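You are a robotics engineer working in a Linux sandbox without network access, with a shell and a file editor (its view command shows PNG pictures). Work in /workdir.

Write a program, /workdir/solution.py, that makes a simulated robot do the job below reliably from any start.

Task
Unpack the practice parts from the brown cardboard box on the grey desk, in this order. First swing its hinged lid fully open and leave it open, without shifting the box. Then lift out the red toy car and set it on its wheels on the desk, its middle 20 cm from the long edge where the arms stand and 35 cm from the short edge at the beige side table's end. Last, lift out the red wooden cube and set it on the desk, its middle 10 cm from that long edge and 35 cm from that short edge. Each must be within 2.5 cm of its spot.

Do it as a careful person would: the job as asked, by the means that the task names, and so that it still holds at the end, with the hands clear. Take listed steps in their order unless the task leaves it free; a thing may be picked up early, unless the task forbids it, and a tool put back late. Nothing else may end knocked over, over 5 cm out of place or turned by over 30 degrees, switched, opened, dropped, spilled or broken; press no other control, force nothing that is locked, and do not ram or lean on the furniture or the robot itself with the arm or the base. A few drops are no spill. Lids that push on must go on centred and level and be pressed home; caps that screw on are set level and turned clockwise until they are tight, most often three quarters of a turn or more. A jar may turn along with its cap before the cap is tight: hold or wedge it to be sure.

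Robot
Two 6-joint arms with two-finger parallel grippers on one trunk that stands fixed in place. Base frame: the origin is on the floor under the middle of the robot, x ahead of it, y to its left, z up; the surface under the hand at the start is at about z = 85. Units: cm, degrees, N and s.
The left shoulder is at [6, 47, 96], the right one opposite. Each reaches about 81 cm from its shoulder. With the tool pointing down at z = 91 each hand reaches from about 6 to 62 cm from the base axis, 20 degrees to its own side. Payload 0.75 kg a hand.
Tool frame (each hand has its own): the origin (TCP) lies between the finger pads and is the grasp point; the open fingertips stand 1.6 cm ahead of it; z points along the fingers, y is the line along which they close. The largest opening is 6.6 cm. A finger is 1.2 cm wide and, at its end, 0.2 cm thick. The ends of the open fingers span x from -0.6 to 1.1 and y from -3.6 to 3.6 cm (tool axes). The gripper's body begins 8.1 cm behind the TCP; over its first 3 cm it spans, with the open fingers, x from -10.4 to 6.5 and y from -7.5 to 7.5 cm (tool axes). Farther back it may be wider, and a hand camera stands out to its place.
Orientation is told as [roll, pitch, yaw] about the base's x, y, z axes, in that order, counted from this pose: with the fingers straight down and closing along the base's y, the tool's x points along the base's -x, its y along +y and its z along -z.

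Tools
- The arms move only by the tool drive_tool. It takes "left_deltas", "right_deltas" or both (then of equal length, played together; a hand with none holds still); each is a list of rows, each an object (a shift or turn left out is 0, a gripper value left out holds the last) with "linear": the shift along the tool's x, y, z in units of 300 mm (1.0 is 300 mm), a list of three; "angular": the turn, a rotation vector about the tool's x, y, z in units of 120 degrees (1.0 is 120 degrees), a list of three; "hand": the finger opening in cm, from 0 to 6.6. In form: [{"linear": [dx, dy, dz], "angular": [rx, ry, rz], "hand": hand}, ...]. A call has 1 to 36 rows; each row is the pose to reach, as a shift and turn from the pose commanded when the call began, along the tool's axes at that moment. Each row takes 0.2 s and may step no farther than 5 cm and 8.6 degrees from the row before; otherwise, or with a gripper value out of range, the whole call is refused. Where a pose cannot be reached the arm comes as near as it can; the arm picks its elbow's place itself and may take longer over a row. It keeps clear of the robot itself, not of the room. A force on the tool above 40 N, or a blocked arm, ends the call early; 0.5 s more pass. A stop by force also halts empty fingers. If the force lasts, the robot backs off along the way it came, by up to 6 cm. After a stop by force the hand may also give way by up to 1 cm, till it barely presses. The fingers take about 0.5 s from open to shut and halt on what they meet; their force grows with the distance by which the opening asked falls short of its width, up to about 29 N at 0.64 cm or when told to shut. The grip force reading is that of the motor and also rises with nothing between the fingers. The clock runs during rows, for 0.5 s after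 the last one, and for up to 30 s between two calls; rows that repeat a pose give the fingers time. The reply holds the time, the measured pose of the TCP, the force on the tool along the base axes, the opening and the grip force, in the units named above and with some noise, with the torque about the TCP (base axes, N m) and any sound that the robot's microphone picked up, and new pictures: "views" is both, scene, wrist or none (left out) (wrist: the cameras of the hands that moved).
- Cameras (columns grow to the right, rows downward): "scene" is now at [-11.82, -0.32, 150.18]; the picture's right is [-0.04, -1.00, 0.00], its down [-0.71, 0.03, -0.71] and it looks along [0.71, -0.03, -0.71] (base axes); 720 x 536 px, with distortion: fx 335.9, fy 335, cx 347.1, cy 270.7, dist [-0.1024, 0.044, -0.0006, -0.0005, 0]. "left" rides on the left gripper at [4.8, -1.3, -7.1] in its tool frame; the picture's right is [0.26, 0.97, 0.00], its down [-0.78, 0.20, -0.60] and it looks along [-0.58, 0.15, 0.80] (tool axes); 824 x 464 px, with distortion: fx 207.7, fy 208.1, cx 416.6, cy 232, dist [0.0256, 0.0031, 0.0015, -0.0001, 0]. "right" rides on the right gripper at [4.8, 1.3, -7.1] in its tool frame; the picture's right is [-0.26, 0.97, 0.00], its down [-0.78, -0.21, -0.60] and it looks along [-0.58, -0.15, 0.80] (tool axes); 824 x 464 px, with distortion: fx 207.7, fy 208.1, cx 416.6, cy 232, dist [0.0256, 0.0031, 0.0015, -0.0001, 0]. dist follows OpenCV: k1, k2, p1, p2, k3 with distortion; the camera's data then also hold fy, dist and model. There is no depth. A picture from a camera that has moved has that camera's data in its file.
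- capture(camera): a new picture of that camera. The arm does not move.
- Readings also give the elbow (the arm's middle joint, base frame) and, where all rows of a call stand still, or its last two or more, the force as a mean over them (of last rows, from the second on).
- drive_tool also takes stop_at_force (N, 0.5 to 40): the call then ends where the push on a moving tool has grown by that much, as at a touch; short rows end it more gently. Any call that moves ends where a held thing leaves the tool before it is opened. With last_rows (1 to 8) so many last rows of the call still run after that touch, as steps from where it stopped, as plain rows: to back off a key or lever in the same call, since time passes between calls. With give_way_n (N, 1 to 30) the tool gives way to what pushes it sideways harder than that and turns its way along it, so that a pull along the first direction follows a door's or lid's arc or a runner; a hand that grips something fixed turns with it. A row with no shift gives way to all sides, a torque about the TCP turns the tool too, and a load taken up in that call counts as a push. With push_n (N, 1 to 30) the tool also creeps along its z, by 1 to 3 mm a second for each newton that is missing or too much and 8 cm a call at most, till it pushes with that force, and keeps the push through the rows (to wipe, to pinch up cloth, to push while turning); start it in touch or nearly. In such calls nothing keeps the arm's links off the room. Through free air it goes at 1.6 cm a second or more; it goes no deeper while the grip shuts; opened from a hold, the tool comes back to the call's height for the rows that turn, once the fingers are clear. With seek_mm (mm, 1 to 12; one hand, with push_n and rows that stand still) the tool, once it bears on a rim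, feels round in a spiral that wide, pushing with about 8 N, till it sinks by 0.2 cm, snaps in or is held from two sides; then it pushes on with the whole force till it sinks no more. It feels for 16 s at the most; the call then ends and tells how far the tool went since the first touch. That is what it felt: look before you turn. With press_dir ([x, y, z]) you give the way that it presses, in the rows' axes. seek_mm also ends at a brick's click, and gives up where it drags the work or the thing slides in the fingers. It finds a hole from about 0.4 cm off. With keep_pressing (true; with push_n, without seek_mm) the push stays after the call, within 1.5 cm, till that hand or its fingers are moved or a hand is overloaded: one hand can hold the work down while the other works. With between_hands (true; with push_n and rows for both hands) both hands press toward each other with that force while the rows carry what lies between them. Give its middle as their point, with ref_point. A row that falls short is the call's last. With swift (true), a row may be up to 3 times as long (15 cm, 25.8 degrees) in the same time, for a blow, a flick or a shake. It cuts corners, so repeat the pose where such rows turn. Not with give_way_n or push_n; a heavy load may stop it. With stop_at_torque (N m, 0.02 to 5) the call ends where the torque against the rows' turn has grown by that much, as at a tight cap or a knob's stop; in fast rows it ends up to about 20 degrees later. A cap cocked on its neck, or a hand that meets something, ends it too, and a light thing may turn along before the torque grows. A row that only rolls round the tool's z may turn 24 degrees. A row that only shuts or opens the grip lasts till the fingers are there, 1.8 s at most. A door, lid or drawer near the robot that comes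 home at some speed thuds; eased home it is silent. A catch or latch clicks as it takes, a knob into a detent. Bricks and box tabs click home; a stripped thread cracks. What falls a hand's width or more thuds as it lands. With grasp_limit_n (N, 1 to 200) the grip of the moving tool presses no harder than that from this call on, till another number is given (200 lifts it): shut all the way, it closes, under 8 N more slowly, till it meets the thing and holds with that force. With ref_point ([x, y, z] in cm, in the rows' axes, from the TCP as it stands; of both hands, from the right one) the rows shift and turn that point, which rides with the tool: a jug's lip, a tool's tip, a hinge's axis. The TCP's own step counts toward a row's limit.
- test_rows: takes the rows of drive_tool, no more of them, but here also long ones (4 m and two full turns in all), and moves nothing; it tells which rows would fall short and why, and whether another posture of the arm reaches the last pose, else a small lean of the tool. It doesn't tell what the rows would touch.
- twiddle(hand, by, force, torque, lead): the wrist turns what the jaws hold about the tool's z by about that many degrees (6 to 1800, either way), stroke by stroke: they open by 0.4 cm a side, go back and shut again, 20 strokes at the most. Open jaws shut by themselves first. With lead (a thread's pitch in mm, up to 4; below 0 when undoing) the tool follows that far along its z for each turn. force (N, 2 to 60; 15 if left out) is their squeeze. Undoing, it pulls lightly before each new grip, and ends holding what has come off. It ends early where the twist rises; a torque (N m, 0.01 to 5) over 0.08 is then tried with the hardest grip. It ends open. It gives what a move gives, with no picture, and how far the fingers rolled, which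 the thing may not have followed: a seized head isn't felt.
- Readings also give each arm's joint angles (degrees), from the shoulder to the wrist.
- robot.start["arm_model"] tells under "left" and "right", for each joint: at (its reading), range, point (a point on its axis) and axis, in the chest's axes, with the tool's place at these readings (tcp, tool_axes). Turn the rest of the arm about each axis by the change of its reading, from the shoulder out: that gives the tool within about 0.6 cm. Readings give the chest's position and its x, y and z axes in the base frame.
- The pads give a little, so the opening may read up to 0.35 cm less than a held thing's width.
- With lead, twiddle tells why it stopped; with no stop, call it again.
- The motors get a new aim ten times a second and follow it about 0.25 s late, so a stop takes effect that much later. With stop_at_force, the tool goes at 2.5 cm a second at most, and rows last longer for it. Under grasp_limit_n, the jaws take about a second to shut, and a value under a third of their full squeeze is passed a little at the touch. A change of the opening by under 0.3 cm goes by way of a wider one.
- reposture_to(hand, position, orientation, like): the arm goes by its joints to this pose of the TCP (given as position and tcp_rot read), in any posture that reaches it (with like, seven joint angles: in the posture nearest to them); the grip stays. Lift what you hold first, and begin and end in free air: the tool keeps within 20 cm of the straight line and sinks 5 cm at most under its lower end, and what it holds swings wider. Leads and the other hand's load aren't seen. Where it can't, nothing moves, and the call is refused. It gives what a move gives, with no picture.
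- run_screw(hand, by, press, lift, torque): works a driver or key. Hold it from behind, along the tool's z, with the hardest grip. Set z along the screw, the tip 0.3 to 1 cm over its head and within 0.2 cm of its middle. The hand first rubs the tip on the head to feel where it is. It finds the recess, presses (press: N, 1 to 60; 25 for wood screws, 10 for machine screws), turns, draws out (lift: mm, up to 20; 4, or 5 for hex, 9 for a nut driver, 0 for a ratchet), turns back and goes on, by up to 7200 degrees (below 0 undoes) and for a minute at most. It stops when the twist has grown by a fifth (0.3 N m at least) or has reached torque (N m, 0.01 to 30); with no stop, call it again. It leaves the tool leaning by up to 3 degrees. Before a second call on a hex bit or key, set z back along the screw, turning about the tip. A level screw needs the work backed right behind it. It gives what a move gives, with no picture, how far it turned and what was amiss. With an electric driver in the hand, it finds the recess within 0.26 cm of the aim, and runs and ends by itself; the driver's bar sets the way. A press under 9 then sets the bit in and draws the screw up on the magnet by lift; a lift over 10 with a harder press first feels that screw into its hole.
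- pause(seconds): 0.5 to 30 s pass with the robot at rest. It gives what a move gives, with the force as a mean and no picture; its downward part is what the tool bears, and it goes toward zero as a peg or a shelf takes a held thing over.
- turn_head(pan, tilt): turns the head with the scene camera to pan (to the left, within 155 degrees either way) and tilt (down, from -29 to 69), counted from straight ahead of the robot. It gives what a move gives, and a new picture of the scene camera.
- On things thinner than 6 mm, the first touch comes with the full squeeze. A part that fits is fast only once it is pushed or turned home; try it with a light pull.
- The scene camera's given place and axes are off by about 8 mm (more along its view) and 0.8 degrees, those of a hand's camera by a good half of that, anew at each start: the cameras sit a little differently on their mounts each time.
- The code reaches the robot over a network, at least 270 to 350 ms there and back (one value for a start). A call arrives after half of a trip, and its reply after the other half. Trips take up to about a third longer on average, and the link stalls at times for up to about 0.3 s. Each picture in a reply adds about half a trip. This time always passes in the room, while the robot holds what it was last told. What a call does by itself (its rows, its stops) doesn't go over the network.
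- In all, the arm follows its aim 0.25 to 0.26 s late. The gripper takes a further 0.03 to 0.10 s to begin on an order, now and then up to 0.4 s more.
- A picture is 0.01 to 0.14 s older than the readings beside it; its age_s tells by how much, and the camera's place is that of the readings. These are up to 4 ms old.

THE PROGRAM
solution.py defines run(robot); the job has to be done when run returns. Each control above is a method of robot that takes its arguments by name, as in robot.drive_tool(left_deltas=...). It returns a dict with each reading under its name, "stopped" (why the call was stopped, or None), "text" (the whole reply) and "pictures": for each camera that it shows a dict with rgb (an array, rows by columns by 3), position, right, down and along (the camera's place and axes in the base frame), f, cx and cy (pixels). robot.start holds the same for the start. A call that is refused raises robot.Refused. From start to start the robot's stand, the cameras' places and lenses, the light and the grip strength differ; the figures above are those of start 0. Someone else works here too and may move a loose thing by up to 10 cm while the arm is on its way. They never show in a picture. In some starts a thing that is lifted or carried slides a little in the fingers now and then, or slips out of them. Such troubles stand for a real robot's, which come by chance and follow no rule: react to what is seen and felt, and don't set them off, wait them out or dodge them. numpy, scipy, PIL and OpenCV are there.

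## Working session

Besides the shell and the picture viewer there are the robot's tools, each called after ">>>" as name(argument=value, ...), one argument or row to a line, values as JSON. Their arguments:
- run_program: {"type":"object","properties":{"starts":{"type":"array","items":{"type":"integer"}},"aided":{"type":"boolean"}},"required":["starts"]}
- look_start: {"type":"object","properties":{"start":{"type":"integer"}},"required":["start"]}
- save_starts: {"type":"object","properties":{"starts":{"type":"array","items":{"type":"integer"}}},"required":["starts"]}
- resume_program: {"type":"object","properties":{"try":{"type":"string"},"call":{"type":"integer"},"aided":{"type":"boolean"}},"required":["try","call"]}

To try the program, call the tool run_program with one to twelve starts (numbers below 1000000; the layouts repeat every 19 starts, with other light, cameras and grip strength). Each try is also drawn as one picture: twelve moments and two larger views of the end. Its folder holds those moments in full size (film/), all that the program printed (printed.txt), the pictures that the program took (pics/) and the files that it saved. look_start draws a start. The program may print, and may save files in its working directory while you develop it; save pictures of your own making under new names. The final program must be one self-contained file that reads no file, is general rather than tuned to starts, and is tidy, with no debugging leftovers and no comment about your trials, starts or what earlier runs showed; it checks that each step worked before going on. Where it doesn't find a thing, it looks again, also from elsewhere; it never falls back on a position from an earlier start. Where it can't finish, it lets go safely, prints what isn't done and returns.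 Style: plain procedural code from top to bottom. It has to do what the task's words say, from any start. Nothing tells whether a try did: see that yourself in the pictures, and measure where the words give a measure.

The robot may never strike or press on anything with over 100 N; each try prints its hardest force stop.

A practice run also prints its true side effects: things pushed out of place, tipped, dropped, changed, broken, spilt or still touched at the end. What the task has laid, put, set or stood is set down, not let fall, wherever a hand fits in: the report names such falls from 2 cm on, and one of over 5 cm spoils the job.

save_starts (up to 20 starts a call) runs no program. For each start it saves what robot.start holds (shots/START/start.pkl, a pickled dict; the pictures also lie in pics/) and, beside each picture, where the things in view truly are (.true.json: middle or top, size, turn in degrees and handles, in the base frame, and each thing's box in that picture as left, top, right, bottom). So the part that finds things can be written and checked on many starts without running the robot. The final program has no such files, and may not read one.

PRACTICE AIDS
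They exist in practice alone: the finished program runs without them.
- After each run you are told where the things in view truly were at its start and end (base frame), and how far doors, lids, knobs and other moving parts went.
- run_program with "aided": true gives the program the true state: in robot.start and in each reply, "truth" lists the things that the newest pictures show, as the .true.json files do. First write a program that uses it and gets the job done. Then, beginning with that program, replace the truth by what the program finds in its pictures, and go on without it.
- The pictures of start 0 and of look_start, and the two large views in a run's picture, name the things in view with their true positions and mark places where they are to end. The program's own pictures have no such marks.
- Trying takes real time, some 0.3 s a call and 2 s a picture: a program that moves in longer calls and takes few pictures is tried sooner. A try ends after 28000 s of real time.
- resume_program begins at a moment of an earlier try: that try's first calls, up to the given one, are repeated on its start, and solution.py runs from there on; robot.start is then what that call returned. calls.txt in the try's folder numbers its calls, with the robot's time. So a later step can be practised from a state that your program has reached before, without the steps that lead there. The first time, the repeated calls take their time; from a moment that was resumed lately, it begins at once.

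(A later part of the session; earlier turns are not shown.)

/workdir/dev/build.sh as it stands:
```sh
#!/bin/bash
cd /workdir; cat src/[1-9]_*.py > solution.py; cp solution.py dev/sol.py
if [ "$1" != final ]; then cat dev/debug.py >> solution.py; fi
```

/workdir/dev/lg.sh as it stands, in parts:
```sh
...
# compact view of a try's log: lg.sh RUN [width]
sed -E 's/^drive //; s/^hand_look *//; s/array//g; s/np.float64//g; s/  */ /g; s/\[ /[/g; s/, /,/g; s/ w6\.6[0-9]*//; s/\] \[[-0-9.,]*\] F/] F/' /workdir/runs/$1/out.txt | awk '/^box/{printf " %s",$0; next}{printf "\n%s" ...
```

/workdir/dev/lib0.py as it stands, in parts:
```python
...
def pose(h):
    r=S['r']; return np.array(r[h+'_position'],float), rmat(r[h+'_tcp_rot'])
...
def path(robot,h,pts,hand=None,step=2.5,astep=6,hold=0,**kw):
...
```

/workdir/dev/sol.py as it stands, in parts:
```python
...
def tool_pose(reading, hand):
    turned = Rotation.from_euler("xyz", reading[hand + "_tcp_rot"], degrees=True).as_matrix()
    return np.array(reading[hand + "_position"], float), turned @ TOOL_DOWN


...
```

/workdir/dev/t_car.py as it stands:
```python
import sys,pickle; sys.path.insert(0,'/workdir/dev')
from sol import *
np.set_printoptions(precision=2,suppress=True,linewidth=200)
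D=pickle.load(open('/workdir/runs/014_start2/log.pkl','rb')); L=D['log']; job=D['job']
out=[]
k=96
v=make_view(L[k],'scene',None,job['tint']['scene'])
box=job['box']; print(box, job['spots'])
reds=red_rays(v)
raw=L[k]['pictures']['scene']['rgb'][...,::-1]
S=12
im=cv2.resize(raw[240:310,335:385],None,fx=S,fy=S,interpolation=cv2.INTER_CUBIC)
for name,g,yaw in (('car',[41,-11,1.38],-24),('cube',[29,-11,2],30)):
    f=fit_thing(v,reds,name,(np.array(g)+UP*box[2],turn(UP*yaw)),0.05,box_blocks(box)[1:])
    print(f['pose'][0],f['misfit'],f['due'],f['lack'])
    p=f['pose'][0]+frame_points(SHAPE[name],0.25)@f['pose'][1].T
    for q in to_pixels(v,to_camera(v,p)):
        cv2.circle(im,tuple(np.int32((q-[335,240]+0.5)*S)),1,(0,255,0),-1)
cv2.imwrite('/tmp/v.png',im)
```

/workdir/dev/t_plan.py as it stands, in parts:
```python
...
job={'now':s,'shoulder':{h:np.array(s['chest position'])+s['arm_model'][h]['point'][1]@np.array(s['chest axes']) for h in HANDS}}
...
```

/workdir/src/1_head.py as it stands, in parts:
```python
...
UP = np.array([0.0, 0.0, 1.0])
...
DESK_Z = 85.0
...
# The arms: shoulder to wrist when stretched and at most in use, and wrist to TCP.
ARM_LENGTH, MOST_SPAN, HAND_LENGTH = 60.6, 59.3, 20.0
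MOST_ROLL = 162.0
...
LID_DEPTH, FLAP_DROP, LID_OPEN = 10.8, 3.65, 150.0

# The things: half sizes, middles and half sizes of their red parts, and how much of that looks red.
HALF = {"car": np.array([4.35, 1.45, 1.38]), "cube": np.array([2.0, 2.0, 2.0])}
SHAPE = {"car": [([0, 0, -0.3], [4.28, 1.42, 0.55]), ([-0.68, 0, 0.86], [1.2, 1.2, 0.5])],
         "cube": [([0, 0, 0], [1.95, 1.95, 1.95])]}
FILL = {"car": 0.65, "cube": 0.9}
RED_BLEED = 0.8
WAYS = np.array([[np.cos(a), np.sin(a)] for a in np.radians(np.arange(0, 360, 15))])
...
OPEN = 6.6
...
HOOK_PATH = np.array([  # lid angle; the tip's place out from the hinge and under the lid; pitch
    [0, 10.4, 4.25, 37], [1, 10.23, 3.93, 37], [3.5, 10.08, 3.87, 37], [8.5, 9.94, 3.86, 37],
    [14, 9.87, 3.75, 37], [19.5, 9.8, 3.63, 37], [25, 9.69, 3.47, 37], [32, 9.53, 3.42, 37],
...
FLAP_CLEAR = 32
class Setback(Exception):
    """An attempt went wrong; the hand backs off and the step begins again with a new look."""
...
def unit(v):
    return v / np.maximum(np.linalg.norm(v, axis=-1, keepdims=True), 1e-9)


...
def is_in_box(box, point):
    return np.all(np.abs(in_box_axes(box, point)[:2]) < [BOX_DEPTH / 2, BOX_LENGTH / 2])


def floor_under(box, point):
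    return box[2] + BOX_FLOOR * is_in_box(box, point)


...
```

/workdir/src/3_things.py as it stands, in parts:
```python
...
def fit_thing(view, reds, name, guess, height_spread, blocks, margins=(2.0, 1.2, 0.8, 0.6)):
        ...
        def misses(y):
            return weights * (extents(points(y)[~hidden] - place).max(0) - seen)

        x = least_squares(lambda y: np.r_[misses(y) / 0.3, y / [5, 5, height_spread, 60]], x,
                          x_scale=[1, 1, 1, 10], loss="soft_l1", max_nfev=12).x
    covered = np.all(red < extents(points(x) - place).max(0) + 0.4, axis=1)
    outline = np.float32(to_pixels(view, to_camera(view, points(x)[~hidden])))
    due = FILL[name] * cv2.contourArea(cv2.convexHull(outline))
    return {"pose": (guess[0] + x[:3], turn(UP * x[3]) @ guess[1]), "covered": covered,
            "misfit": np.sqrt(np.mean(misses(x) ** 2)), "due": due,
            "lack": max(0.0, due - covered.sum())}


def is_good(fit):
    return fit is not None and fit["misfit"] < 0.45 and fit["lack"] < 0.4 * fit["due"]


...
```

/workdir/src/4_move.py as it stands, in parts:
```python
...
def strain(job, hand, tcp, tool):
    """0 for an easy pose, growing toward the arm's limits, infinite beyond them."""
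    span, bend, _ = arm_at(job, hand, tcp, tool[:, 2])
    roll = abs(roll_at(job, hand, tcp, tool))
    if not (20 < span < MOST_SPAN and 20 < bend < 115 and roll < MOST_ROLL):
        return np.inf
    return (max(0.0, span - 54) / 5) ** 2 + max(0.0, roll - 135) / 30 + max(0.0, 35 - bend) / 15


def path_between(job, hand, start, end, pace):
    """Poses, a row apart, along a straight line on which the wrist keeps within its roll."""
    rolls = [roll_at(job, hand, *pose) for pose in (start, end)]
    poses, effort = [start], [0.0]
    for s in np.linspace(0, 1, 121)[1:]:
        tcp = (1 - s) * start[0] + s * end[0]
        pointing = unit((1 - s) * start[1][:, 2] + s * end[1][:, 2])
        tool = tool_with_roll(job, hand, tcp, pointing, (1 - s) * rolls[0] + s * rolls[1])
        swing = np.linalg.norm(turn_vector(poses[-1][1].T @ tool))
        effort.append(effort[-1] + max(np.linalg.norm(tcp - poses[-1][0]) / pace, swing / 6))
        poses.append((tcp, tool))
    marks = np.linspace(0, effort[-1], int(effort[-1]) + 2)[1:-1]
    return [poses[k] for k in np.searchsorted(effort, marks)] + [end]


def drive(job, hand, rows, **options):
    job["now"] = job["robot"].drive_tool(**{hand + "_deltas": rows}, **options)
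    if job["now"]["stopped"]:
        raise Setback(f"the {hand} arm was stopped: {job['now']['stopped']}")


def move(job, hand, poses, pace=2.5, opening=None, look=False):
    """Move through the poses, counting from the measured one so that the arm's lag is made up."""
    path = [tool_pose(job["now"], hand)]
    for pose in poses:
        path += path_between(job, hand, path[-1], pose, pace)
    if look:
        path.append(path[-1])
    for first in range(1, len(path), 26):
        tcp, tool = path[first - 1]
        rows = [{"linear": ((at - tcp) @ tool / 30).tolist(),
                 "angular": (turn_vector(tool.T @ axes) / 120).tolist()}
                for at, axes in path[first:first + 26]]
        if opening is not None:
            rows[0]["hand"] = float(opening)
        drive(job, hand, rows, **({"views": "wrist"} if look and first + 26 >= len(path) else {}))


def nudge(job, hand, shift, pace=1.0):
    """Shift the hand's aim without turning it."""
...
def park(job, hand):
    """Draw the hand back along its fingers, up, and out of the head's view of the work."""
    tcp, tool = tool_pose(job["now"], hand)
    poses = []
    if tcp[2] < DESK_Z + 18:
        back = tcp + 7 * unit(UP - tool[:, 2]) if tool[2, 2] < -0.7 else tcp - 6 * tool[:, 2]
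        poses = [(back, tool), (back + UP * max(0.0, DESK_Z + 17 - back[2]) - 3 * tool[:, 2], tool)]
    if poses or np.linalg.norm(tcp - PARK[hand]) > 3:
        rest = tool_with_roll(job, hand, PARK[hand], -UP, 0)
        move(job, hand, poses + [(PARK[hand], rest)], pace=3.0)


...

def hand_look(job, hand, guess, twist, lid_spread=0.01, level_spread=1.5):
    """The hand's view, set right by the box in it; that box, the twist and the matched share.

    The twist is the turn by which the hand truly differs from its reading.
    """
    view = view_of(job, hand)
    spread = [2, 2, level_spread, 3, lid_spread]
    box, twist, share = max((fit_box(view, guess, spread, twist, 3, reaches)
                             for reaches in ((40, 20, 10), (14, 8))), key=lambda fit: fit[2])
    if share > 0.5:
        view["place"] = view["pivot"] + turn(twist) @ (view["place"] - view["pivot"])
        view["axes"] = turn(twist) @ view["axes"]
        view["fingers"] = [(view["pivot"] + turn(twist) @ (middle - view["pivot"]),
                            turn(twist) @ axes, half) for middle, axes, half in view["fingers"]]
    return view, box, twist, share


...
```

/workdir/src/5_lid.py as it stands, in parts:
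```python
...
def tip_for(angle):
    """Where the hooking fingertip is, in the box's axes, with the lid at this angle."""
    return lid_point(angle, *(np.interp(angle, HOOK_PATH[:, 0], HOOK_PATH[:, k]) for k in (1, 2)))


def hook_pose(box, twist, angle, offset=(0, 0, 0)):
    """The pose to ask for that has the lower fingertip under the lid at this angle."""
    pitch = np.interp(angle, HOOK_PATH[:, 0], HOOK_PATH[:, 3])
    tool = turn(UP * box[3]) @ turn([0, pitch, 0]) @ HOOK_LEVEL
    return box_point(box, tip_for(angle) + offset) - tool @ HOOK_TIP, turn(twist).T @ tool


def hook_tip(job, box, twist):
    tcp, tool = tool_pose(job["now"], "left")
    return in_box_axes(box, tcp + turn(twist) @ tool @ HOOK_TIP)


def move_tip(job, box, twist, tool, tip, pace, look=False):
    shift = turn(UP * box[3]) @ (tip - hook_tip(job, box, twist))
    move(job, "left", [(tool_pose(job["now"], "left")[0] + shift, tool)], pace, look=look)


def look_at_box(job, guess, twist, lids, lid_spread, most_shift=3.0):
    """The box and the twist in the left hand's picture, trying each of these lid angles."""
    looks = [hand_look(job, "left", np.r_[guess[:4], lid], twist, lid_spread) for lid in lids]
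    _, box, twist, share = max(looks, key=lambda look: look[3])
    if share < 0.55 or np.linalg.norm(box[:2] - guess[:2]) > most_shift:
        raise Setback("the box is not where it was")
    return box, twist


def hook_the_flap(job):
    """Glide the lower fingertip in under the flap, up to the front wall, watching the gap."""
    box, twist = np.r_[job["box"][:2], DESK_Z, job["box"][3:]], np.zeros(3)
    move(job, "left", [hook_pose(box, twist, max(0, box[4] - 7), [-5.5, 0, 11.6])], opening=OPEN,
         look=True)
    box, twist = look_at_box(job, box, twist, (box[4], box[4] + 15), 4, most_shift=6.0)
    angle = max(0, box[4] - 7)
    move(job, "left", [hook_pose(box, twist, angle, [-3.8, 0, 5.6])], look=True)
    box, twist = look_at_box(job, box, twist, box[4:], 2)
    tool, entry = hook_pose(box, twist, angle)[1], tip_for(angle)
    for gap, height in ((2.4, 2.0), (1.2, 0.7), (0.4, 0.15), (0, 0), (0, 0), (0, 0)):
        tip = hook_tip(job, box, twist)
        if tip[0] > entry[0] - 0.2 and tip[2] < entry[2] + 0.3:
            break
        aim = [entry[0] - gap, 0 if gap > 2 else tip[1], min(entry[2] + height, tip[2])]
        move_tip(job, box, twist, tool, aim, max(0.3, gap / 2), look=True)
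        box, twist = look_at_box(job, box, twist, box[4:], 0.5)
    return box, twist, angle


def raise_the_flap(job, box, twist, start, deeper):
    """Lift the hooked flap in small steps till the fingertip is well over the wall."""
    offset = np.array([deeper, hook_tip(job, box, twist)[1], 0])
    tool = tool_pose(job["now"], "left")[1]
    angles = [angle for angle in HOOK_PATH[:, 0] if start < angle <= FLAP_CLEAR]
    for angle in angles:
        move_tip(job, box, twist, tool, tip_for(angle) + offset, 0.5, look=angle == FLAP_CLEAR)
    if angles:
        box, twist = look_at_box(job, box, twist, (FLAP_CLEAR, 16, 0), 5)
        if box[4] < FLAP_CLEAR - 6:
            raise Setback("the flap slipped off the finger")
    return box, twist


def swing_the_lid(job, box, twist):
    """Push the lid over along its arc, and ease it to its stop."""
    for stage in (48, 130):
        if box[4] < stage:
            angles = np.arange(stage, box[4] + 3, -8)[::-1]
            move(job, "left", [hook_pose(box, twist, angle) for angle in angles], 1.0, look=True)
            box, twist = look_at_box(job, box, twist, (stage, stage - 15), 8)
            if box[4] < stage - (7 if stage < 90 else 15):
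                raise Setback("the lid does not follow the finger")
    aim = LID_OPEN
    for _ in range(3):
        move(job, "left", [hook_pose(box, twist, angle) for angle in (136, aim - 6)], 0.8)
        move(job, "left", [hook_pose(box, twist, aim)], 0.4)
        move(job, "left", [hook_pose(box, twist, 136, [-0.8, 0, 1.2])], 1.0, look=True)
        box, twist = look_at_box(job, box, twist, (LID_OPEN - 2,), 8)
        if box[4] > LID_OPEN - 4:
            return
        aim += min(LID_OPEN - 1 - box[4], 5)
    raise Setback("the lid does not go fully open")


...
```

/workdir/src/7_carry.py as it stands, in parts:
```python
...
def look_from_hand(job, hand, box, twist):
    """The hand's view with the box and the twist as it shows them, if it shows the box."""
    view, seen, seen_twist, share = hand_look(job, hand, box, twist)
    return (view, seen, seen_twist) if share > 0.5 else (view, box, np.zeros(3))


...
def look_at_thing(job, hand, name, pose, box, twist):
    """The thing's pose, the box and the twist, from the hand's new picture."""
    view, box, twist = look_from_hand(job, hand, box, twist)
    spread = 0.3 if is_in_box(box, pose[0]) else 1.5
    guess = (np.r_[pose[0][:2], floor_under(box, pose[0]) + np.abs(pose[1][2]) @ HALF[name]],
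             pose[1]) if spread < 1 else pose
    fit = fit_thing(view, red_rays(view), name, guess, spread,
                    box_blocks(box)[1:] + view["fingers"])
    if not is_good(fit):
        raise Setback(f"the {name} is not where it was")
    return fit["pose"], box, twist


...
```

```bash
cd /workdir && sed -E 's/^drive //; s/^hand_look *//; s/  */ /g; s/\[ /[/g; s/, /,/g; s/ w6\.6[0-9]*//; s/\] \[[-0-9.,]*\] F/] F/; s/(car|cube)\[[^ ]*//g' runs/014_start2/out.txt | awk '/^box/{printf " %s",$0; next}{printf "\n%s",$0}' | sed -E 's/tw\[[^]]*\] //g; s/  */ /g' | cut -c1-200 | sed -n '1,31p'
```

```text
find_box_and_spots [34.39 14.04 83.71 -1.16 0. ] {'car': array([39.48,-10.84,83.71]),'cube': array([29.48,-10.68,83.71])}
#0 t5.4 r n12 [28.23,-37.95,107.84] F[11.9,4.3,7.6] L-0.0 B[35.5,15.0]/-90.0
#1 t10.0 l n19 [24.42,13.83,101.25] F[1.5,-1.0,6.0] L-0.0 B[35.5,15.0]/-90.0 box[34.5 13.44 84.4 -0.26 0.33] sh0.99 tip[-5.49 0.75 13.21] box[33.8 14.12 83.45 -0.78 6.16] sh1.00 tip[-5.01 0.02 14.2 ]
#2 t13.2 l n5 [25.29,13.98,93.19] F[-1.1,-2.3,7.0] L-0.0 B[35.5,15.0]/-90.0 box[34.63 13.75 83.31 -0.68 4.39] sh0.97 tip[-4.75 0.47 6.23]
#3 t15.7 l n5 [27.73,13.83,89.06] F[-2.8,7.9,4.4] L-0.0 B[35.5,15.0]/-90.0 box[35.04 13.37 83.43 -0.49 4.19] sh0.89 tip[-2.77 0.78 1.99]
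#4 t18.2 l n5 [28.92,13.79,88.35] F[-9.4,13.5,10.1] w6.55 L-0.0 B[35.5,15.0]/-90.0 box[34.98 13.5 83.65 -0.48 4.15] sh0.91 tip[-1.48 0.62 1.05]
#5 t20.6 l n5 [29.56,13.38,88.29] F[-21.8,12.2,19.9] w6.47 L-0.0 B[35.5,15.0]/-90.0 box[34.92 13.75 83.73 -0.54 4.08] sh0.94 tip[-0.77 -0.07 0.91]
#6 t29.1 l n24 [27.75,40.2,107.65] F[-9.2,2.0,-9.1] L-0.0 B[36.2,14.9]/-89.0
#7 t30.1 r n1 [28.03,-38.19,107.74] F[0.7,0.6,0.8] L-0.0 B[36.2,14.9]/-89.0
track_box [35.05 13.95 83.71 -0.63 0. ]
#8 t34.7 l n17 [25.2,14.01,100.5] F[1.5,13.7,-3.3] L-0.0 B[36.2,14.9]/-89.0 box[35.14 13.09 84.3 0.62 0.43] sh1.00 tip[-5.4 1.53 12.58] box[34.46 13.82 83.41 0.02 5.87] sh1.00 tip[-4.95 0.73 13.52]
#9 t37.7 l n4 [26.67,12.23,94.46] F[-1.7,-2.4,6.1] L-0.0 B[36.2,14.9]/-89.0 box[35.19 13.9 84.37 -0.06 0.93] sh0.95 tip[-3.92 -1.31 6.44]
#10 t40.3 l n5 [28.19,13.46,90.42] F[-0.1,-3.0,6.8] L-0.0 B[36.2,14.9]/-89.0 box[35.15 14.62 84.55 -0.26 1.03] sh0.95 tip[-2.34 -0.85 2.22]
#11 t42.5 l n4 [29.26,13.45,89.3] F[-1.7,-4.1,6.1] L-0.0 B[36.2,14.9]/-89.0 box[35.14 14.81 84.48 -0.34 0.98] sh0.93 tip[-1.29 -1.05 1.17]
#12 t44.9 l n5 [30.16,13.86,88.41] F[-3.6,9.1,4.1] L-0.0 B[36.2,14.9]/-89.0 box[35.17 14.86 84.5 -0.22 0.85] sh0.95 tip[-0.42 -0.64 0.26]
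#13 t47.0 l n3 [30.35,13.79,88.36] F[-9.7,10.5,5.6] w6.55 L-0.0 B[36.2,14.9]/-89.0 box[35.15 15.04 84.54 -0.27 0.8 ] sh0.96 tip[-0.19 -0.87 0.17]
#14 t48.8 l n2 [30.43,13.77,88.37] F[-8.2,4.6,-1.0] w6.58 L-0.0 B[36.2,14.9]/-89.0
#15 t50.2 l n3 [30.97,14.05,88.78] F[0.1,1.7,-10.2] L-0.0 B[36.6,15.0]/-90.0
#16 t51.8 l n4 [30.73,13.9,90.51] F[1.3,1.5,-10.6] L6.8 B[36.7,15.0]/-90.0
#17 t53.2 l n3 [30.53,13.74,91.6] F[1.9,0.9,-11.0] L12.0 B[36.7,15.0]/-90.0
#18 t54.6 l n3 [30.38,13.76,92.72] F[0.4,1.6,-11.1] L17.4 B[36.7,15.0]/-90.0
#19 t56.1 l n3 [30.48,13.72,93.73] F[0.4,0.7,-10.9] L22.3 B[36.7,15.0]/-90.0
#20 t57.7 l n4 [31.09,13.81,95.0] F[-1.1,0.4,-10.2] L29.7 B[36.8,15.0]/-90.0 box[36.19 13.5 84.21 -0.49 31.76] sh0.97 tip[-0.48 0.68 7.14] box[35.35 17.41 86.87 -1.04 19.21] sh0.93 tip[0.59 -3.24 4.46
#21 t62.0 l n6 [33.73,13.28,96.91] F[-2.2,0.2,-8.8] L44.6 B[37.0,15.0]/-90.0 box[36.35 13.24 84.47 -0.33 45.46] sh1.00 tip[1.96 0.38 8.79] box[36.99 13.13 85.2 -0.58 40.21] sh0.72 tip[1.29 0.48 8.06]
#22 t68.8 l n22 [48.0,12.81,100.78] F[-12.3,14.0,-3.5] L124.1 B[36.9,15.0]/-90.0 box[37.01 12.71 84.29 -0.62 124. ] sh0.98 tip[14.79 0.48 13.06] box[37.47 12.38 84. -0.67 122. ] sh0.98 tip[14.41 0.81 
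#23 t72.2 l n7 [51.2,11.76,97.26] F[-15.0,15.3,-3.8] L150.0 B[37.0,15.0]/-90.0
#24 t73.6 l n3 [51.59,11.89,96.56] F[-13.1,11.3,0.5] w6.58 L150.0 B[37.1,15.0]/-90.0
#25 t75.4 l n5 [49.68,11.92,97.39] F[16.8,-15.9,-0.4] L150.0 B[36.8,15.0]/-90.0 box[37.88 11.52 83.69 -0.42 147.32] sh0.70 tip[15.4 0.92 10.37]
#26 t80.5 l n18 [28.06,40.26,108.26] F[12.8,-3.5,6.5] L150.0 B[36.8,15.0]/-90.0
#27 t81.5 r n1 [28.02,-38.2,107.74] F[0.2,-0.5,-0.2] L150.0 B[36.8,15.0]/-90.0
```

```bash
cd /workdir && python3 - <<'E'
def sub(f,a,b,n=1):
    s=open(f).read(); assert s.count(a)>=1,(f,a); open(f,'w').write(s.replace(a,b) if n==0 else s.replace(a,b,n))
sub('src/1_head.py','''SHAPE = {"car": [([0, 0, -0.3], [4.28, 1.42, 0.55]), ([-0.68, 0, 0.86], [1.2, 1.2, 0.5])],
''','''SHAPE = {"car": [([-1.68, 0, -0.25], [2.68, 1.42, 0.52]), ([2.6, 0, -0.49], [1.6, 1.42, 0.28]),
                 ([-0.7, 0, 0.86], [1.2, 1.23, 0.5])],
''')
sub('src/1_head.py','RED_BLEED = 0.8','RED_BLEED = 0.6')
E
dev/build.sh; python3 dev/t_car.py; cat dev/t_plan.py
```

```text
[ 36.52  13.94  83.73   0.58 150.  ] {'car': array([ 39.48, -10.84,  83.71]), 'cube': array([ 29.48, -10.68,  83.71])}
[ 40.38 -10.91  85.11] 0.3061199584236543 186.6761602880084 0.0
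[ 29.36 -10.64  85.73] 0.2014044320150788 362.32566696158614 2.325666961586137
import pickle,time
from sol import *
np.set_printoptions(precision=2,suppress=True,linewidth=200)
s=pickle.load(open('../shots/0/start.pkl','rb'))
job={'now':s,'shoulder':{h:np.array(s['chest position'])+s['arm_model'][h]['point'][1]@np.array(s['chest axes']) for h in HANDS}}
def show(name,things,box,b0):
    spot=b0[:3]+({'car':[5.5,-25,0],'cube':[-4.5,-25,0]}[name]); t=time.time()
    try: p=plan_move(job,name,things,box,spot,HANDS,.001)
    except Setback as e: print(name,e); return
    g,pl=p['grasp'],p['place']; blocks=box_blocks(box)[1:]
    print(f"{name} {p['hand']:5} c{p['cost']:.1f} o{p['opening']:.1f} z{g[0][2]:.1f} dir{g[1][:,2]} y{g[1][:,1].round()} span{arm_at(job,p['hand'],g[0],g[1][:,2])[0]:.0f} roll{roll_at(job,p['hand'],*g):.0f} room{distance_to(g[0]+hand_points(p['opening'])@g[1].T,blocks):.2f} | {(pl[0]-spot)[:2].round()} dir{pl[1][:,2]} span{arm_at(job,p['hand'],pl[0],pl[1][:,2])[0]:.0f} roll{roll_at(job,p['hand'],*pl):.0f} {time.time()-t:.1f}s")
if __name__=='__main__':
  for c in ((40.5,15),(35.5,10),(35.5,15)):
    b0=np.r_[c,85,0,150.]; box=b0+[.4,0,0,0,0]
    for dy in (0,-3,5):
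        T={'car':(box[:3]+[0,-6+dy,1.78],turn(UP*-90)),'cube':(box[:3]+[0,7,2.4],turn(UP*0))}; show('car',T,box,b0)
    for dy in (0,4,-10,-18):
        T={'car':(b0[:3]+[5.5,-25,1.38],turn(UP*-90)),'cube':(box[:3]+[0,7+dy,2.4],turn(UP*0))}; show('cube',T,box,b0)
```

```bash
cd /workdir/dev && python3 t_plan.py | cut -c1-175; python3 - <<'E'
import pickle
s=pickle.load(open('../shots/0/start.pkl','rb'))
print(s['arm_model']['left']['range'], s['arm_model']['left']['at'])
E
```

```text
car right c3.8 o4.1 z87.7 dir[-0.    0.57 -0.82] y[-1. -0. -0.] span57 roll50 room0.35 | [ 0. -0.] dir[-0.    0.57 -0.82] span48 roll81 1.7s
car right c3.3 o4.1 z87.7 dir[-0.    0.5  -0.87] y[-1. -0. -0.] span56 roll49 room0.42 | [ 0. -0.] dir[-0.    0.5  -0.87] span49 roll74 1.0s
car left  c3.7 o4.1 z87.7 dir[ 0.   -0.57 -0.82] y[1. 0. 0.] span42 roll-89 room0.35 | [-0.  0.] dir[ 0.41 -0.41 -0.82] span59 roll16 2.3s
cube left  c0.3 o6.5 z88.1 dir[ 0.42  0.   -0.91] y[0. 1. 0.] span38 roll63 room1.48 | [-0.  0.] dir[ 0.21 -0.37 -0.91] span57 roll3 1.5s
cube left  c3.6 o5.2 z88.7 dir[ 0.   -0.42 -0.91] y[1. 0. 0.] span39 roll-89 room0.40 | [-0.  0.] dir[ 0.21 -0.37 -0.91] span57 roll3 3.1s
cube left  c0.3 o6.5 z88.1 dir[ 0.42  0.   -0.91] y[0. 1. 0.] span45 roll69 room1.48 | [-0.  0.] dir[ 0.21 -0.37 -0.91] span57 roll3 1.6s
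cube right c3.9 o5.2 z88.7 dir[ 0.    0.42 -0.91] y[-1. -0. -0.] span56 roll46 room0.40 | [ 0. -0.] dir[ 0.    0.42 -0.91] span43 roll63 1.4s
car right c2.7 o4.1 z87.6 dir[-0.    0.26 -0.97] y[-1. -0. -0.] span56 roll36 room0.57 | [0. 0.] dir[-0.    0.26 -0.97] span45 roll60 0.7s
car right c2.4 o4.1 z87.6 dir[-0.    0.17 -0.98] y[-1. -0. -0.] span55 roll36 room0.67 | [0. 0.] dir[-0.    0.17 -0.98] span47 roll55 0.3s
car right c3.2 o4.1 z87.7 dir[-0.    0.5  -0.87] y[-1. -0. -0.] span56 roll42 room0.42 | [ 0. -0.] dir[-0.    0.5  -0.87] span42 roll82 1.3s
cube left  c0.9 o6.5 z88.8 dir[ 0.5   0.   -0.87] y[0. 1. 0.] span37 roll83 room1.50 | [-0.  0.] dir[ 0.25 -0.43 -0.87] span58 roll12 2.9s
cube left  c4.1 o5.2 z88.8 dir[ 0.   -0.5  -0.87] y[1. 0. 0.] span35 roll-89 room0.28 | [-0.  0.] dir[ 0.25 -0.43 -0.87] span58 roll12 3.9s
cube left  c0.9 o6.5 z88.8 dir[ 0.5   0.   -0.87] y[0. 1. 0.] span46 roll83 room1.50 | [-0.  0.] dir[ 0.25 -0.43 -0.87] span58 roll12 3.0s
cube right c2.8 o5.2 z88.6 dir[ 0.    0.17 -0.98] y[-1. -0. -0.] span54 roll37 room0.60 | [0. 0.] dir[ 0.    0.17 -0.98] span40 roll46 0.8s
car right c3.2 o4.1 z87.7 dir[-0.    0.5  -0.87] y[-1. -0. -0.] span56 roll42 room0.42 | [ 0. -0.] dir[-0.    0.5  -0.87] span45 roll74 1.5s
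car right c2.9 o4.1 z87.7 dir[-0.    0.42 -0.91] y[-1. -0. -0.] span55 roll41 room0.47 | [ 0. -0.] dir[-0.    0.42 -0.91] span46 roll66 1.1s
car right c4.2 o4.1 z87.7 dir[-0.    0.64 -0.77] y[-1. -0. -0.] span57 roll47 room0.28 | [ 0. -0.] dir[-0.    0.64 -0.77] span43 roll92 2.4s
cube left  c0.3 o6.5 z88.1 dir[ 0.42  0.   -0.91] y[0. 1. 0.] span34 roll71 room1.48 | [-0.  0.] dir[ 0.21 -0.37 -0.91] span55 roll9 1.3s
cube left  c3.6 o5.2 z88.7 dir[ 0.   -0.42 -0.91] y[1. 0. 0.] span34 roll-88 room0.40 | [-0.  0.] dir[ 0.11 -0.41 -0.91] span55 roll-12 2.6s
cube left  c0.3 o6.5 z88.1 dir[ 0.42  0.   -0.91] y[0. 1. 0.] span42 roll76 room1.48 | [-0.  0.] dir[ 0.21 -0.37 -0.91] span55 roll9 1.3s
cube right c3.4 o5.2 z88.7 dir[ 0.    0.34 -0.94] y[-1. -0. -0.] span55 roll39 room0.47 | [0. 0.] dir[ 0.    0.34 -0.94] span41 roll51 1.3s
[[-175.0, 175.0], [-104.0, 70.0], [0.0, 0.0], [2.0, 178.0], [-175.0, 175.0], [-105.0, 126.0], [-175.0, 175.0]] [38.21, -2.05, 0.0, 85.31, -0.01, 97.39, 38.13]
```

```bash
cd /workdir && python3 - <<'E'
def sub(f,a,b,n=1):
    s=open(f).read(); assert s.count(a)>=1,(f,a); open(f,'w').write(s.replace(a,b) if n==0 else s.replace(a,b,n))
sub('src/1_head.py','60.6, 59.3, 20.0','60.6, 58.8, 20.0')
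sub('src/1_head.py','[0, 10.4, 4.25, 37]','[0, 10.4, 4.1, 37]')
sub('src/1_head.py','[1, 10.23, 3.93, 37]','[1, 10.23, 3.9, 37]')
sub('src/4_move.py','(max(0.0, span - 54) / 5) ** 2','(max(0.0, span - 54) / 3.5) ** 2')
sub('src/4_move.py','''def path_between(''','''def within_reach(job, hand, tcp, tool):
    """The pose, drawn toward the shoulder if the arm would have to stretch for it."""
    to_wrist = tcp - HAND_LENGTH * tool[:, 2] - job["shoulder"][hand]
    return tcp - unit(to_wrist) * max(0.0, np.linalg.norm(to_wrist) - MOST_SPAN + 2), tool


def path_between(''')
sub('src/4_move.py','''        drive(job, hand, rows, **({"views": "wrist"} if look and first + 26 >= len(path) else {}))
''','''        drive(job, hand, rows, **({"views": "wrist"} if look and first + 26 >= len(path) else {}))
        if np.linalg.norm(tool_pose(job["now"], hand)[0] - path[:first + 26][-1][0]) > 5:
            raise Setback(f"the {hand} arm fell short of its aim")
''')
sub('src/4_move.py','''        poses = [(back, tool), (back + UP * max(0.0, DESK_Z + 17 - back[2]) - 3 * tool[:, 2], tool)]
''','''        high = back + UP * max(0.0, DESK_Z + 17 - back[2]) - 3 * tool[:, 2]
        poses = [(back, tool), within_reach(job, hand, high, tool)]
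''')
sub('src/4_move.py','''def hand_look(job, hand, guess, twist, lid_spread=0.01, level_spread=1.5):''','''def hand_look(job, hand, guess, twist, spread):''')
sub('src/4_move.py','''    spread = [2, 2, level_spread, 3, lid_spread]
''','')
sub('src/7_carry.py','hand_look(job, hand, box, twist)','hand_look(job, hand, box, twist, LID_KNOWN)')
sub('src/1_head.py','''# The things:''','''# How far a box pose may be off when its lid's angle is known, or its level, or all but that angle.
LID_KNOWN = (2, 2, 1.5, 3, 0.01)
LEVEL_KNOWN = (2, 2, 0.01, 3, 6)
PLACE_KNOWN = (0.12, 0.3, 0.08, 0.4, 8)

# The things:''')
sub('src/5_lid.py','def look_at_box(job, guess, twist, lids, lid_spread, most_shift=3.0):','def look_at_box(job, guess, twist, lids, spread, most_shift=3.0):')
sub('src/5_lid.py','twist, lid_spread) for lid','twist, spread) for lid')
s=open('src/5_lid.py').read()
a=s.index('def hook_the_flap'); b=s.index('def raise_the_flap')
s=s[:a]+'''def hook_the_flap(job):
    """Glide the lower fingertip in under the flap, up to the front wall, watching the gap."""
    ajar = job["box"][4] > 4
    box, twist = np.r_[job["box"][:2], DESK_Z, job["box"][3], job["box"][4] * ajar], np.zeros(3)
    spread = LEVEL_KNOWN if ajar else LID_KNOWN
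    for offset, most_shift in (([-5.5, 0, 11.6], 6.0), ([-3.8, 0, 5.6], 3.0)):
        move(job, "left", [hook_pose(box, twist, max(0, box[4] - 7), offset)], opening=OPEN,
             look=True)
        box, twist = look_at_box(job, box, twist, box[4:], spread, most_shift)
    angle = max(0, box[4] - 7)
    tool, entry = hook_pose(box, twist, angle)[1], tip_for(angle)
    for gap, height in ((2.4, 2.0), (1.2, 0.8), (0.45, 0.25), (0.05, 0), (0.05, 0), (0.05, 0)):
        tip = hook_tip(job, box, twist)
        if tip[0] > entry[0] - 0.25 and tip[2] < entry[2] + 0.25:
            break
        aim = [entry[0] - gap, 0 if gap > 2 else tip[1], entry[2] + height]
        move_tip(job, box, twist, tool, aim, max(0.3, gap / 2), look=True)
        box, twist = look_at_box(job, box, twist, box[4:], spread)
    return box, twist, angle


'''+s[b:]
s=s.replace('(FLAP_CLEAR, 16, 0), 5)','(FLAP_CLEAR, 16, 0), PLACE_KNOWN)').replace('(stage, stage - 15), 8)','(stage, stage - 15), PLACE_KNOWN)').replace('(LID_OPEN - 2,), 8)','(LID_OPEN - 2,), PLACE_KNOWN)')
open('src/5_lid.py','w').write(s)
sub('src/3_things.py','''            "misfit": np.sqrt(np.mean(misses(x) ** 2)), "due": due,''','''            "misfit": np.sqrt(np.mean(misses(x) ** 2)), "pixel": pixel, "due": due,''')
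sub('src/3_things.py','''    return fit is not None and fit["misfit"] < 0.45 and fit["lack"] < 0.4 * fit["due"]''','''    return bool(fit) and fit["misfit"] < 0.35 + fit["pixel"] and fit["lack"] < 0.4 * fit["due"]''')
sub('src/7_carry.py','''    spread = 0.3 if is_in_box(box, pose[0]) else 1.5
    guess = (np.r_[pose[0][:2], floor_under(box, pose[0]) + np.abs(pose[1][2]) @ HALF[name]],
             pose[1]) if spread < 1 else pose
''','''    spread = 0.15 if is_in_box(box, pose[0]) else 1.5
    guess = (np.r_[pose[0][:2], floor_under(box, pose[0]) + np.abs(pose[1][2]) @ HALF[name]],
             pose[1]) if spread < 1 else pose
''')
E
dev/build.sh; cd dev; python3 t_plan.py | cut -c1-175
```

```text
car right c4.1 o4.1 z87.7 dir[-0.    0.64 -0.77] y[-1. -0. -0.] span56 roll57 room0.28 | [ 0. -0.] dir[-0.    0.64 -0.77] span47 roll89 1.7s
car right c3.5 o4.1 z87.7 dir[-0.    0.5  -0.87] y[-1. -0. -0.] span56 roll49 room0.42 | [ 0. -0.] dir[-0.    0.5  -0.87] span49 roll74 1.1s
car left  c3.7 o4.1 z87.7 dir[ 0.   -0.57 -0.82] y[1. 0. 0.] span42 roll-89 room0.35 | [-0.  0.] dir[ 0.41 -0.41 -0.82] span59 roll16 2.2s
cube left  c0.3 o6.5 z88.1 dir[ 0.42  0.   -0.91] y[0. 1. 0.] span38 roll63 room1.48 | [-0.  0.] dir[ 0.21 -0.37 -0.91] span57 roll3 1.9s
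cube left  c4.1 o5.2 z88.8 dir[ 0.   -0.5  -0.87] y[1. 0. 0.] span38 roll-96 room0.28 | [-0.  0.] dir[ 0.25 -0.43 -0.87] span55 roll4 3.4s
cube left  c0.3 o6.5 z88.1 dir[ 0.42  0.   -0.91] y[0. 1. 0.] span45 roll69 room1.48 | [-0.  0.] dir[ 0.21 -0.37 -0.91] span57 roll3 2.0s
cube right c4.1 o5.2 z88.7 dir[ 0.    0.42 -0.91] y[-1. -0. -0.] span56 roll46 room0.40 | [ 0. -0.] dir[ 0.    0.42 -0.91] span43 roll63 1.4s
car right c2.8 o4.1 z87.7 dir[-0.    0.34 -0.94] y[-1. -0. -0.] span54 roll39 room0.50 | [0. 0.] dir[-0.    0.34 -0.94] span44 roll67 0.6s
car right c2.4 o4.1 z87.6 dir[-0.    0.26 -0.97] y[-1. -0. -0.] span53 roll39 room0.57 | [0. 0.] dir[-0.    0.26 -0.97] span45 roll60 0.3s
car right c3.3 o4.1 z87.7 dir[-0.    0.5  -0.87] y[-1. -0. -0.] span56 roll42 room0.42 | [ 0. -0.] dir[-0.    0.5  -0.87] span42 roll82 1.3s
cube left  c1.6 o6.5 z88.7 dir[ 0.57  0.   -0.82] y[0. 1. 0.] span36 roll92 room1.09 | [-0.  0.] dir[ 0.29 -0.5  -0.82] span56 roll14 3.8s
cube left  c4.7 o5.2 z88.7 dir[ 0.   -0.57 -0.82] y[1. 0. 0.] span34 roll-98 room0.13 | [-0.  0.] dir[ 0.29 -0.5  -0.82] span56 roll14 3.6s
cube left  c1.6 o6.5 z88.7 dir[ 0.57  0.   -0.82] y[0. 1. 0.] span45 roll90 room1.09 | [-0.  0.] dir[ 0.29 -0.5  -0.82] span56 roll14 3.6s
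cube right c2.8 o5.2 z88.6 dir[ 0.    0.17 -0.98] y[-1. -0. -0.] span54 roll37 room0.60 | [0. 0.] dir[ 0.    0.17 -0.98] span40 roll46 0.7s
car right c3.3 o4.1 z87.7 dir[-0.    0.5  -0.87] y[-1. -0. -0.] span56 roll42 room0.42 | [ 0. -0.] dir[-0.    0.5  -0.87] span45 roll74 1.4s
car right c2.9 o4.1 z87.7 dir[-0.    0.42 -0.91] y[-1. -0. -0.] span55 roll41 room0.47 | [ 0. -0.] dir[-0.    0.42 -0.91] span46 roll66 1.0s
car right c4.6 o4.1 z87.7 dir[-0.    0.64 -0.77] y[-1. -0. -0.] span57 roll47 room0.28 | [ 0. -0.] dir[-0.    0.64 -0.77] span43 roll92 2.5s
cube left  c0.3 o6.5 z88.1 dir[ 0.42  0.   -0.91] y[0. 1. 0.] span34 roll71 room1.48 | [-0.  0.] dir[ 0.21 -0.37 -0.91] span55 roll9 1.3s
cube left  c3.6 o5.2 z88.7 dir[ 0.   -0.42 -0.91] y[1. 0. 0.] span34 roll-88 room0.40 | [-0.  0.] dir[ 0.11 -0.41 -0.91] span55 roll-12 2.6s
cube left  c0.3 o6.5 z88.1 dir[ 0.42  0.   -0.91] y[0. 1. 0.] span42 roll76 room1.48 | [-0.  0.] dir[ 0.21 -0.37 -0.91] span55 roll9 1.3s
cube right c3.5 o5.2 z88.7 dir[ 0.    0.34 -0.94] y[-1. -0. -0.] span55 roll39 room0.47 | [0. 0.] dir[ 0.    0.34 -0.94] span41 roll51 1.3s
```

>>> run_program(
  starts=[10,11,19],
  aided=true,
)

```text
start 10: the program ran to its end; ended at 541 s after 175 calls; force stops 0; side effects: none; picture: runs/015_start10/film.png
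truly, at the start (base frame, cm): mailer box lid middle [34.4, 10.0, 89.3], turned to -0.0 degrees (shut 0.0, open 150.0); grey desk front strip top [33.5, 20.0, 85.0], turned -90.0 degrees; cardboard mailer box middle [35.5, 10.0, 87.2], turned -90.0 degrees; pendant reset key middle [60.2, 1.6, 89.7], slid to -0.0 (shut 0.0, open 0.2); teach pendant middle [64.9, 3.7, 88.1], turned -89.0 degrees
truly, at the end (base frame, cm): mailer box lid middle [46.4, 10.0, 93.1], turned to 150.0 degrees (shut 0.0, open 150.0); toy car middle [41.1, -14.7, 86.6], turned -92.0 degrees; grey desk front strip top [33.5, 20.0, 85.0], turned -90.0 degrees; wooden cube middle [30.5, -14.6, 87.0], turned -148.0 degrees; toy car wheel middle [41.0, -17.3, 85.7], turned to 28.4 degrees (shut 0.0, open 360.0); toy car wheel middle [41.2, -12.0, 85.7], turned to 63.1 degrees (shut 0.0, open 360.0); cardboard mailer box middle [35.9, 10.1, 87.2], turned -90.0 degrees; board eraser middle [56.0, 61.5, 86.5], turned -6.0 degrees
truly, parts that move: mailer box lid turns from 0 (shut) to 150 (open) degrees: -0 at the start, -0 to 150 on the way, 150 at the end; pendant reset key slides from 0 (shut) to 2 (open) mm: -0 at the start, -0 to -0 on the way, -0 at the end; toy car wheel turns from 0 (shut) to 360 (open) degrees: 1.9 at the start, 1.9 to 8.9 on the way, 8.7 at the end; pendant teach switch turns from 0 (shut) to 70 (open) degrees: 0 at the start, 0 to 0 on the way, 0 at the end; emergency stop button slides from 0 (shut) to 4 (open) mm: 0 at the start, 0 to 0 on the way, 0 at the end; laptop space bar slides from 0 (shut) to 2 (open) mm: -0 at the start, -0 to -0 on the way, -0 at the end; toy car wheel turns from 0 (shut) to 360 (open) degrees: 8.7 at the start, 8.7 to 8.7 on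 the way, 8.7 at the end; toy car wheel turns from 0 (shut) to 360 (open) degrees: 8.8 at the start, 8.8 to 8.8 on the way, 8.8 at the end
Lid: the lid does not go fully open
Once more: the car has moved
Once more: the car is not where it was
Once more: the car is not where it was
Once more: the car is not where it was
Once more: the car is not where it was
Once more: the car is not where it was
Once more: the car has moved
Once more: the car is not where it was
Once more: the car is not where it was
Once more: the car is not where it was
Once more: the car is not where it was
Once more: the car has moved
Once more: the car has moved
Once more: the car has moved
Once more: the car has moved
Done: the lid is open, and the car and the cube are on their spots.

start 11: the program ran to its end; ended at 470 s after 138 calls; force stops 0; side effects: none; picture: runs/015_start11/film.png
truly, at the start (base frame, cm): mailer box lid middle [34.4, 15.0, 89.3], turned to -0.0 degrees (shut 0.0, open 150.0); grey desk front strip top [33.5, 25.0, 85.0], turned -90.0 degrees; cardboard mailer box middle [35.5, 15.0, 87.2], turned -90.0 degrees; pendant reset key middle [60.2, 6.6, 89.7], slid to -0.0 (shut 0.0, open 0.2)
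truly, at the end (base frame, cm): mailer box lid middle [46.1, 14.8, 93.3], turned to 147.3 degrees (shut 0.0, open 150.0); toy car middle [41.1, -9.6, 86.6], turned -91.0 degrees; grey desk front strip top [33.5, 25.0, 85.0], turned -90.0 degrees; wooden cube middle [31.1, -10.2, 87.0], turned -149.0 degrees; cardboard mailer box middle [35.8, 15.0, 87.2], turned -91.0 degrees; toy car wheel middle [41.1, -12.2, 85.7], turned to 20.6 degrees (shut 0.0, open 360.0); toy car wheel middle [41.1, -6.9, 85.7], turned to 40.3 degrees (shut 0.0, open 360.0); board eraser middle [56.0, 66.5, 86.5], turned -6.0 degrees
truly, parts that move: mailer box lid turns from 0 (shut) to 150 (open) degrees: -0 at the start, -0 to 147.3 on the way, 147.3 at the end; pendant reset key slides from 0 (shut) to 2 (open) mm: -0 at the start, -0 to -0 on the way, -0 at the end; toy car wheel turns from 0 (shut) to 360 (open) degrees: 1.5 at the start, 1.5 to 3.9 on the way, 3.7 at the end; pendant teach switch turns from 0 (shut) to 70 (open) degrees: 0 at the start, 0 to 0 on the way, 0 at the end; emergency stop button slides from 0 (shut) to 4 (open) mm: 0 at the start, 0 to 0 on the way, 0 at the end; laptop space bar slides from 0 (shut) to 2 (open) mm: -0 at the start, -0 to -0 on the way, -0 at the end; toy car wheel turns from 0 (shut) to 360 (open) degrees: 3.7 at the start, 3.7 to 3.7 on the way, 3.7 at the end; toy car wheel turns from 0 (shut) to 360 (open) degrees: 3.7 at the start, 3.7 to 3.7 on the way, 3.7 at the end
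Once more: the car is not where it was
Once more: the car has moved
Once more: the car is not where it was
Once more: the car is not where it was
Once more: the car has moved
Once more: the car is not where it was
Once more: the car is not where it was
Once more: the car has moved
Once more: the car has moved
Once more: the car has moved
Once more: the car is not where it was
Once more: the car has moved
Once more: the car is not where it was
Once more: the car has moved
Once more: the car is not where it was
Done: the lid is open, and the car and the cube are on their spots.

start 19: the program ran to its end; ended at 261 s after 121 calls; force stops 0; side effects: none; picture: runs/015_start19/film.png
truly, at the start (base frame, cm): mailer box lid middle [39.4, 15.0, 89.3], turned to -0.0 degrees (shut 0.0, open 150.0); grey desk front strip top [38.5, 25.0, 85.0], turned -90.0 degrees; cardboard mailer box middle [40.5, 15.0, 87.2], turned -90.0 degrees; pendant reset key middle [65.2, 6.6, 89.7], slid to -0.0 (shut 0.0, open 0.2)
truly, at the end (base frame, cm): mailer box lid middle [51.4, 15.0, 93.1], turned to 149.4 degrees (shut 0.0, open 150.0); toy car middle [45.6, -9.4, 86.6], turned 87.0 degrees; grey desk front strip top [38.5, 25.0, 85.0], turned -90.0 degrees; wooden cube middle [35.4, -10.4, 87.0], turned -149.0 degrees; cardboard mailer box middle [41.0, 15.1, 87.2], turned -90.0 degrees; toy car wheel middle [45.4, -12.0, 85.7], turned to -2.7 degrees (shut 0.0, open 360.0); toy car wheel middle [45.7, -6.7, 85.7], turned to -88.1 degrees (shut 0.0, open 360.0)
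truly, parts that move: mailer box lid turns from 0 (shut) to 150 (open) degrees: -0 at the start, -0 to 149.4 on the way, 149.4 at the end; pendant reset key slides from 0 (shut) to 2 (open) mm: -0 at the start, -0 to -0 on the way, -0 at the end; toy car wheel turns from 0 (shut) to 360 (open) degrees: 1.6 at the start, 1.6 to 5.4 on the way, 5.4 at the end; pendant teach switch turns from 0 (shut) to 70 (open) degrees: 0 at the start, 0 to 0 on the way, 0 at the end; emergency stop button slides from 0 (shut) to 4 (open) mm: 0 at the start, 0 to 0 on the way, 0 at the end; laptop space bar slides from 0 (shut) to 2 (open) mm: -0 at the start, -0 to -0 on the way, -0 at the end; toy car wheel turns from 0 (shut) to 360 (open) degrees: 5.4 at the start, 5.4 to 5.4 on the way, 5.4 at the end; toy car wheel turns from 0 (shut) to 360 (open) degrees: 5.5 at the start, 5.5 to 5.5 on the way, 5.5 at the end
Done: the lid is open, and the car and the cube are on their spots.
```

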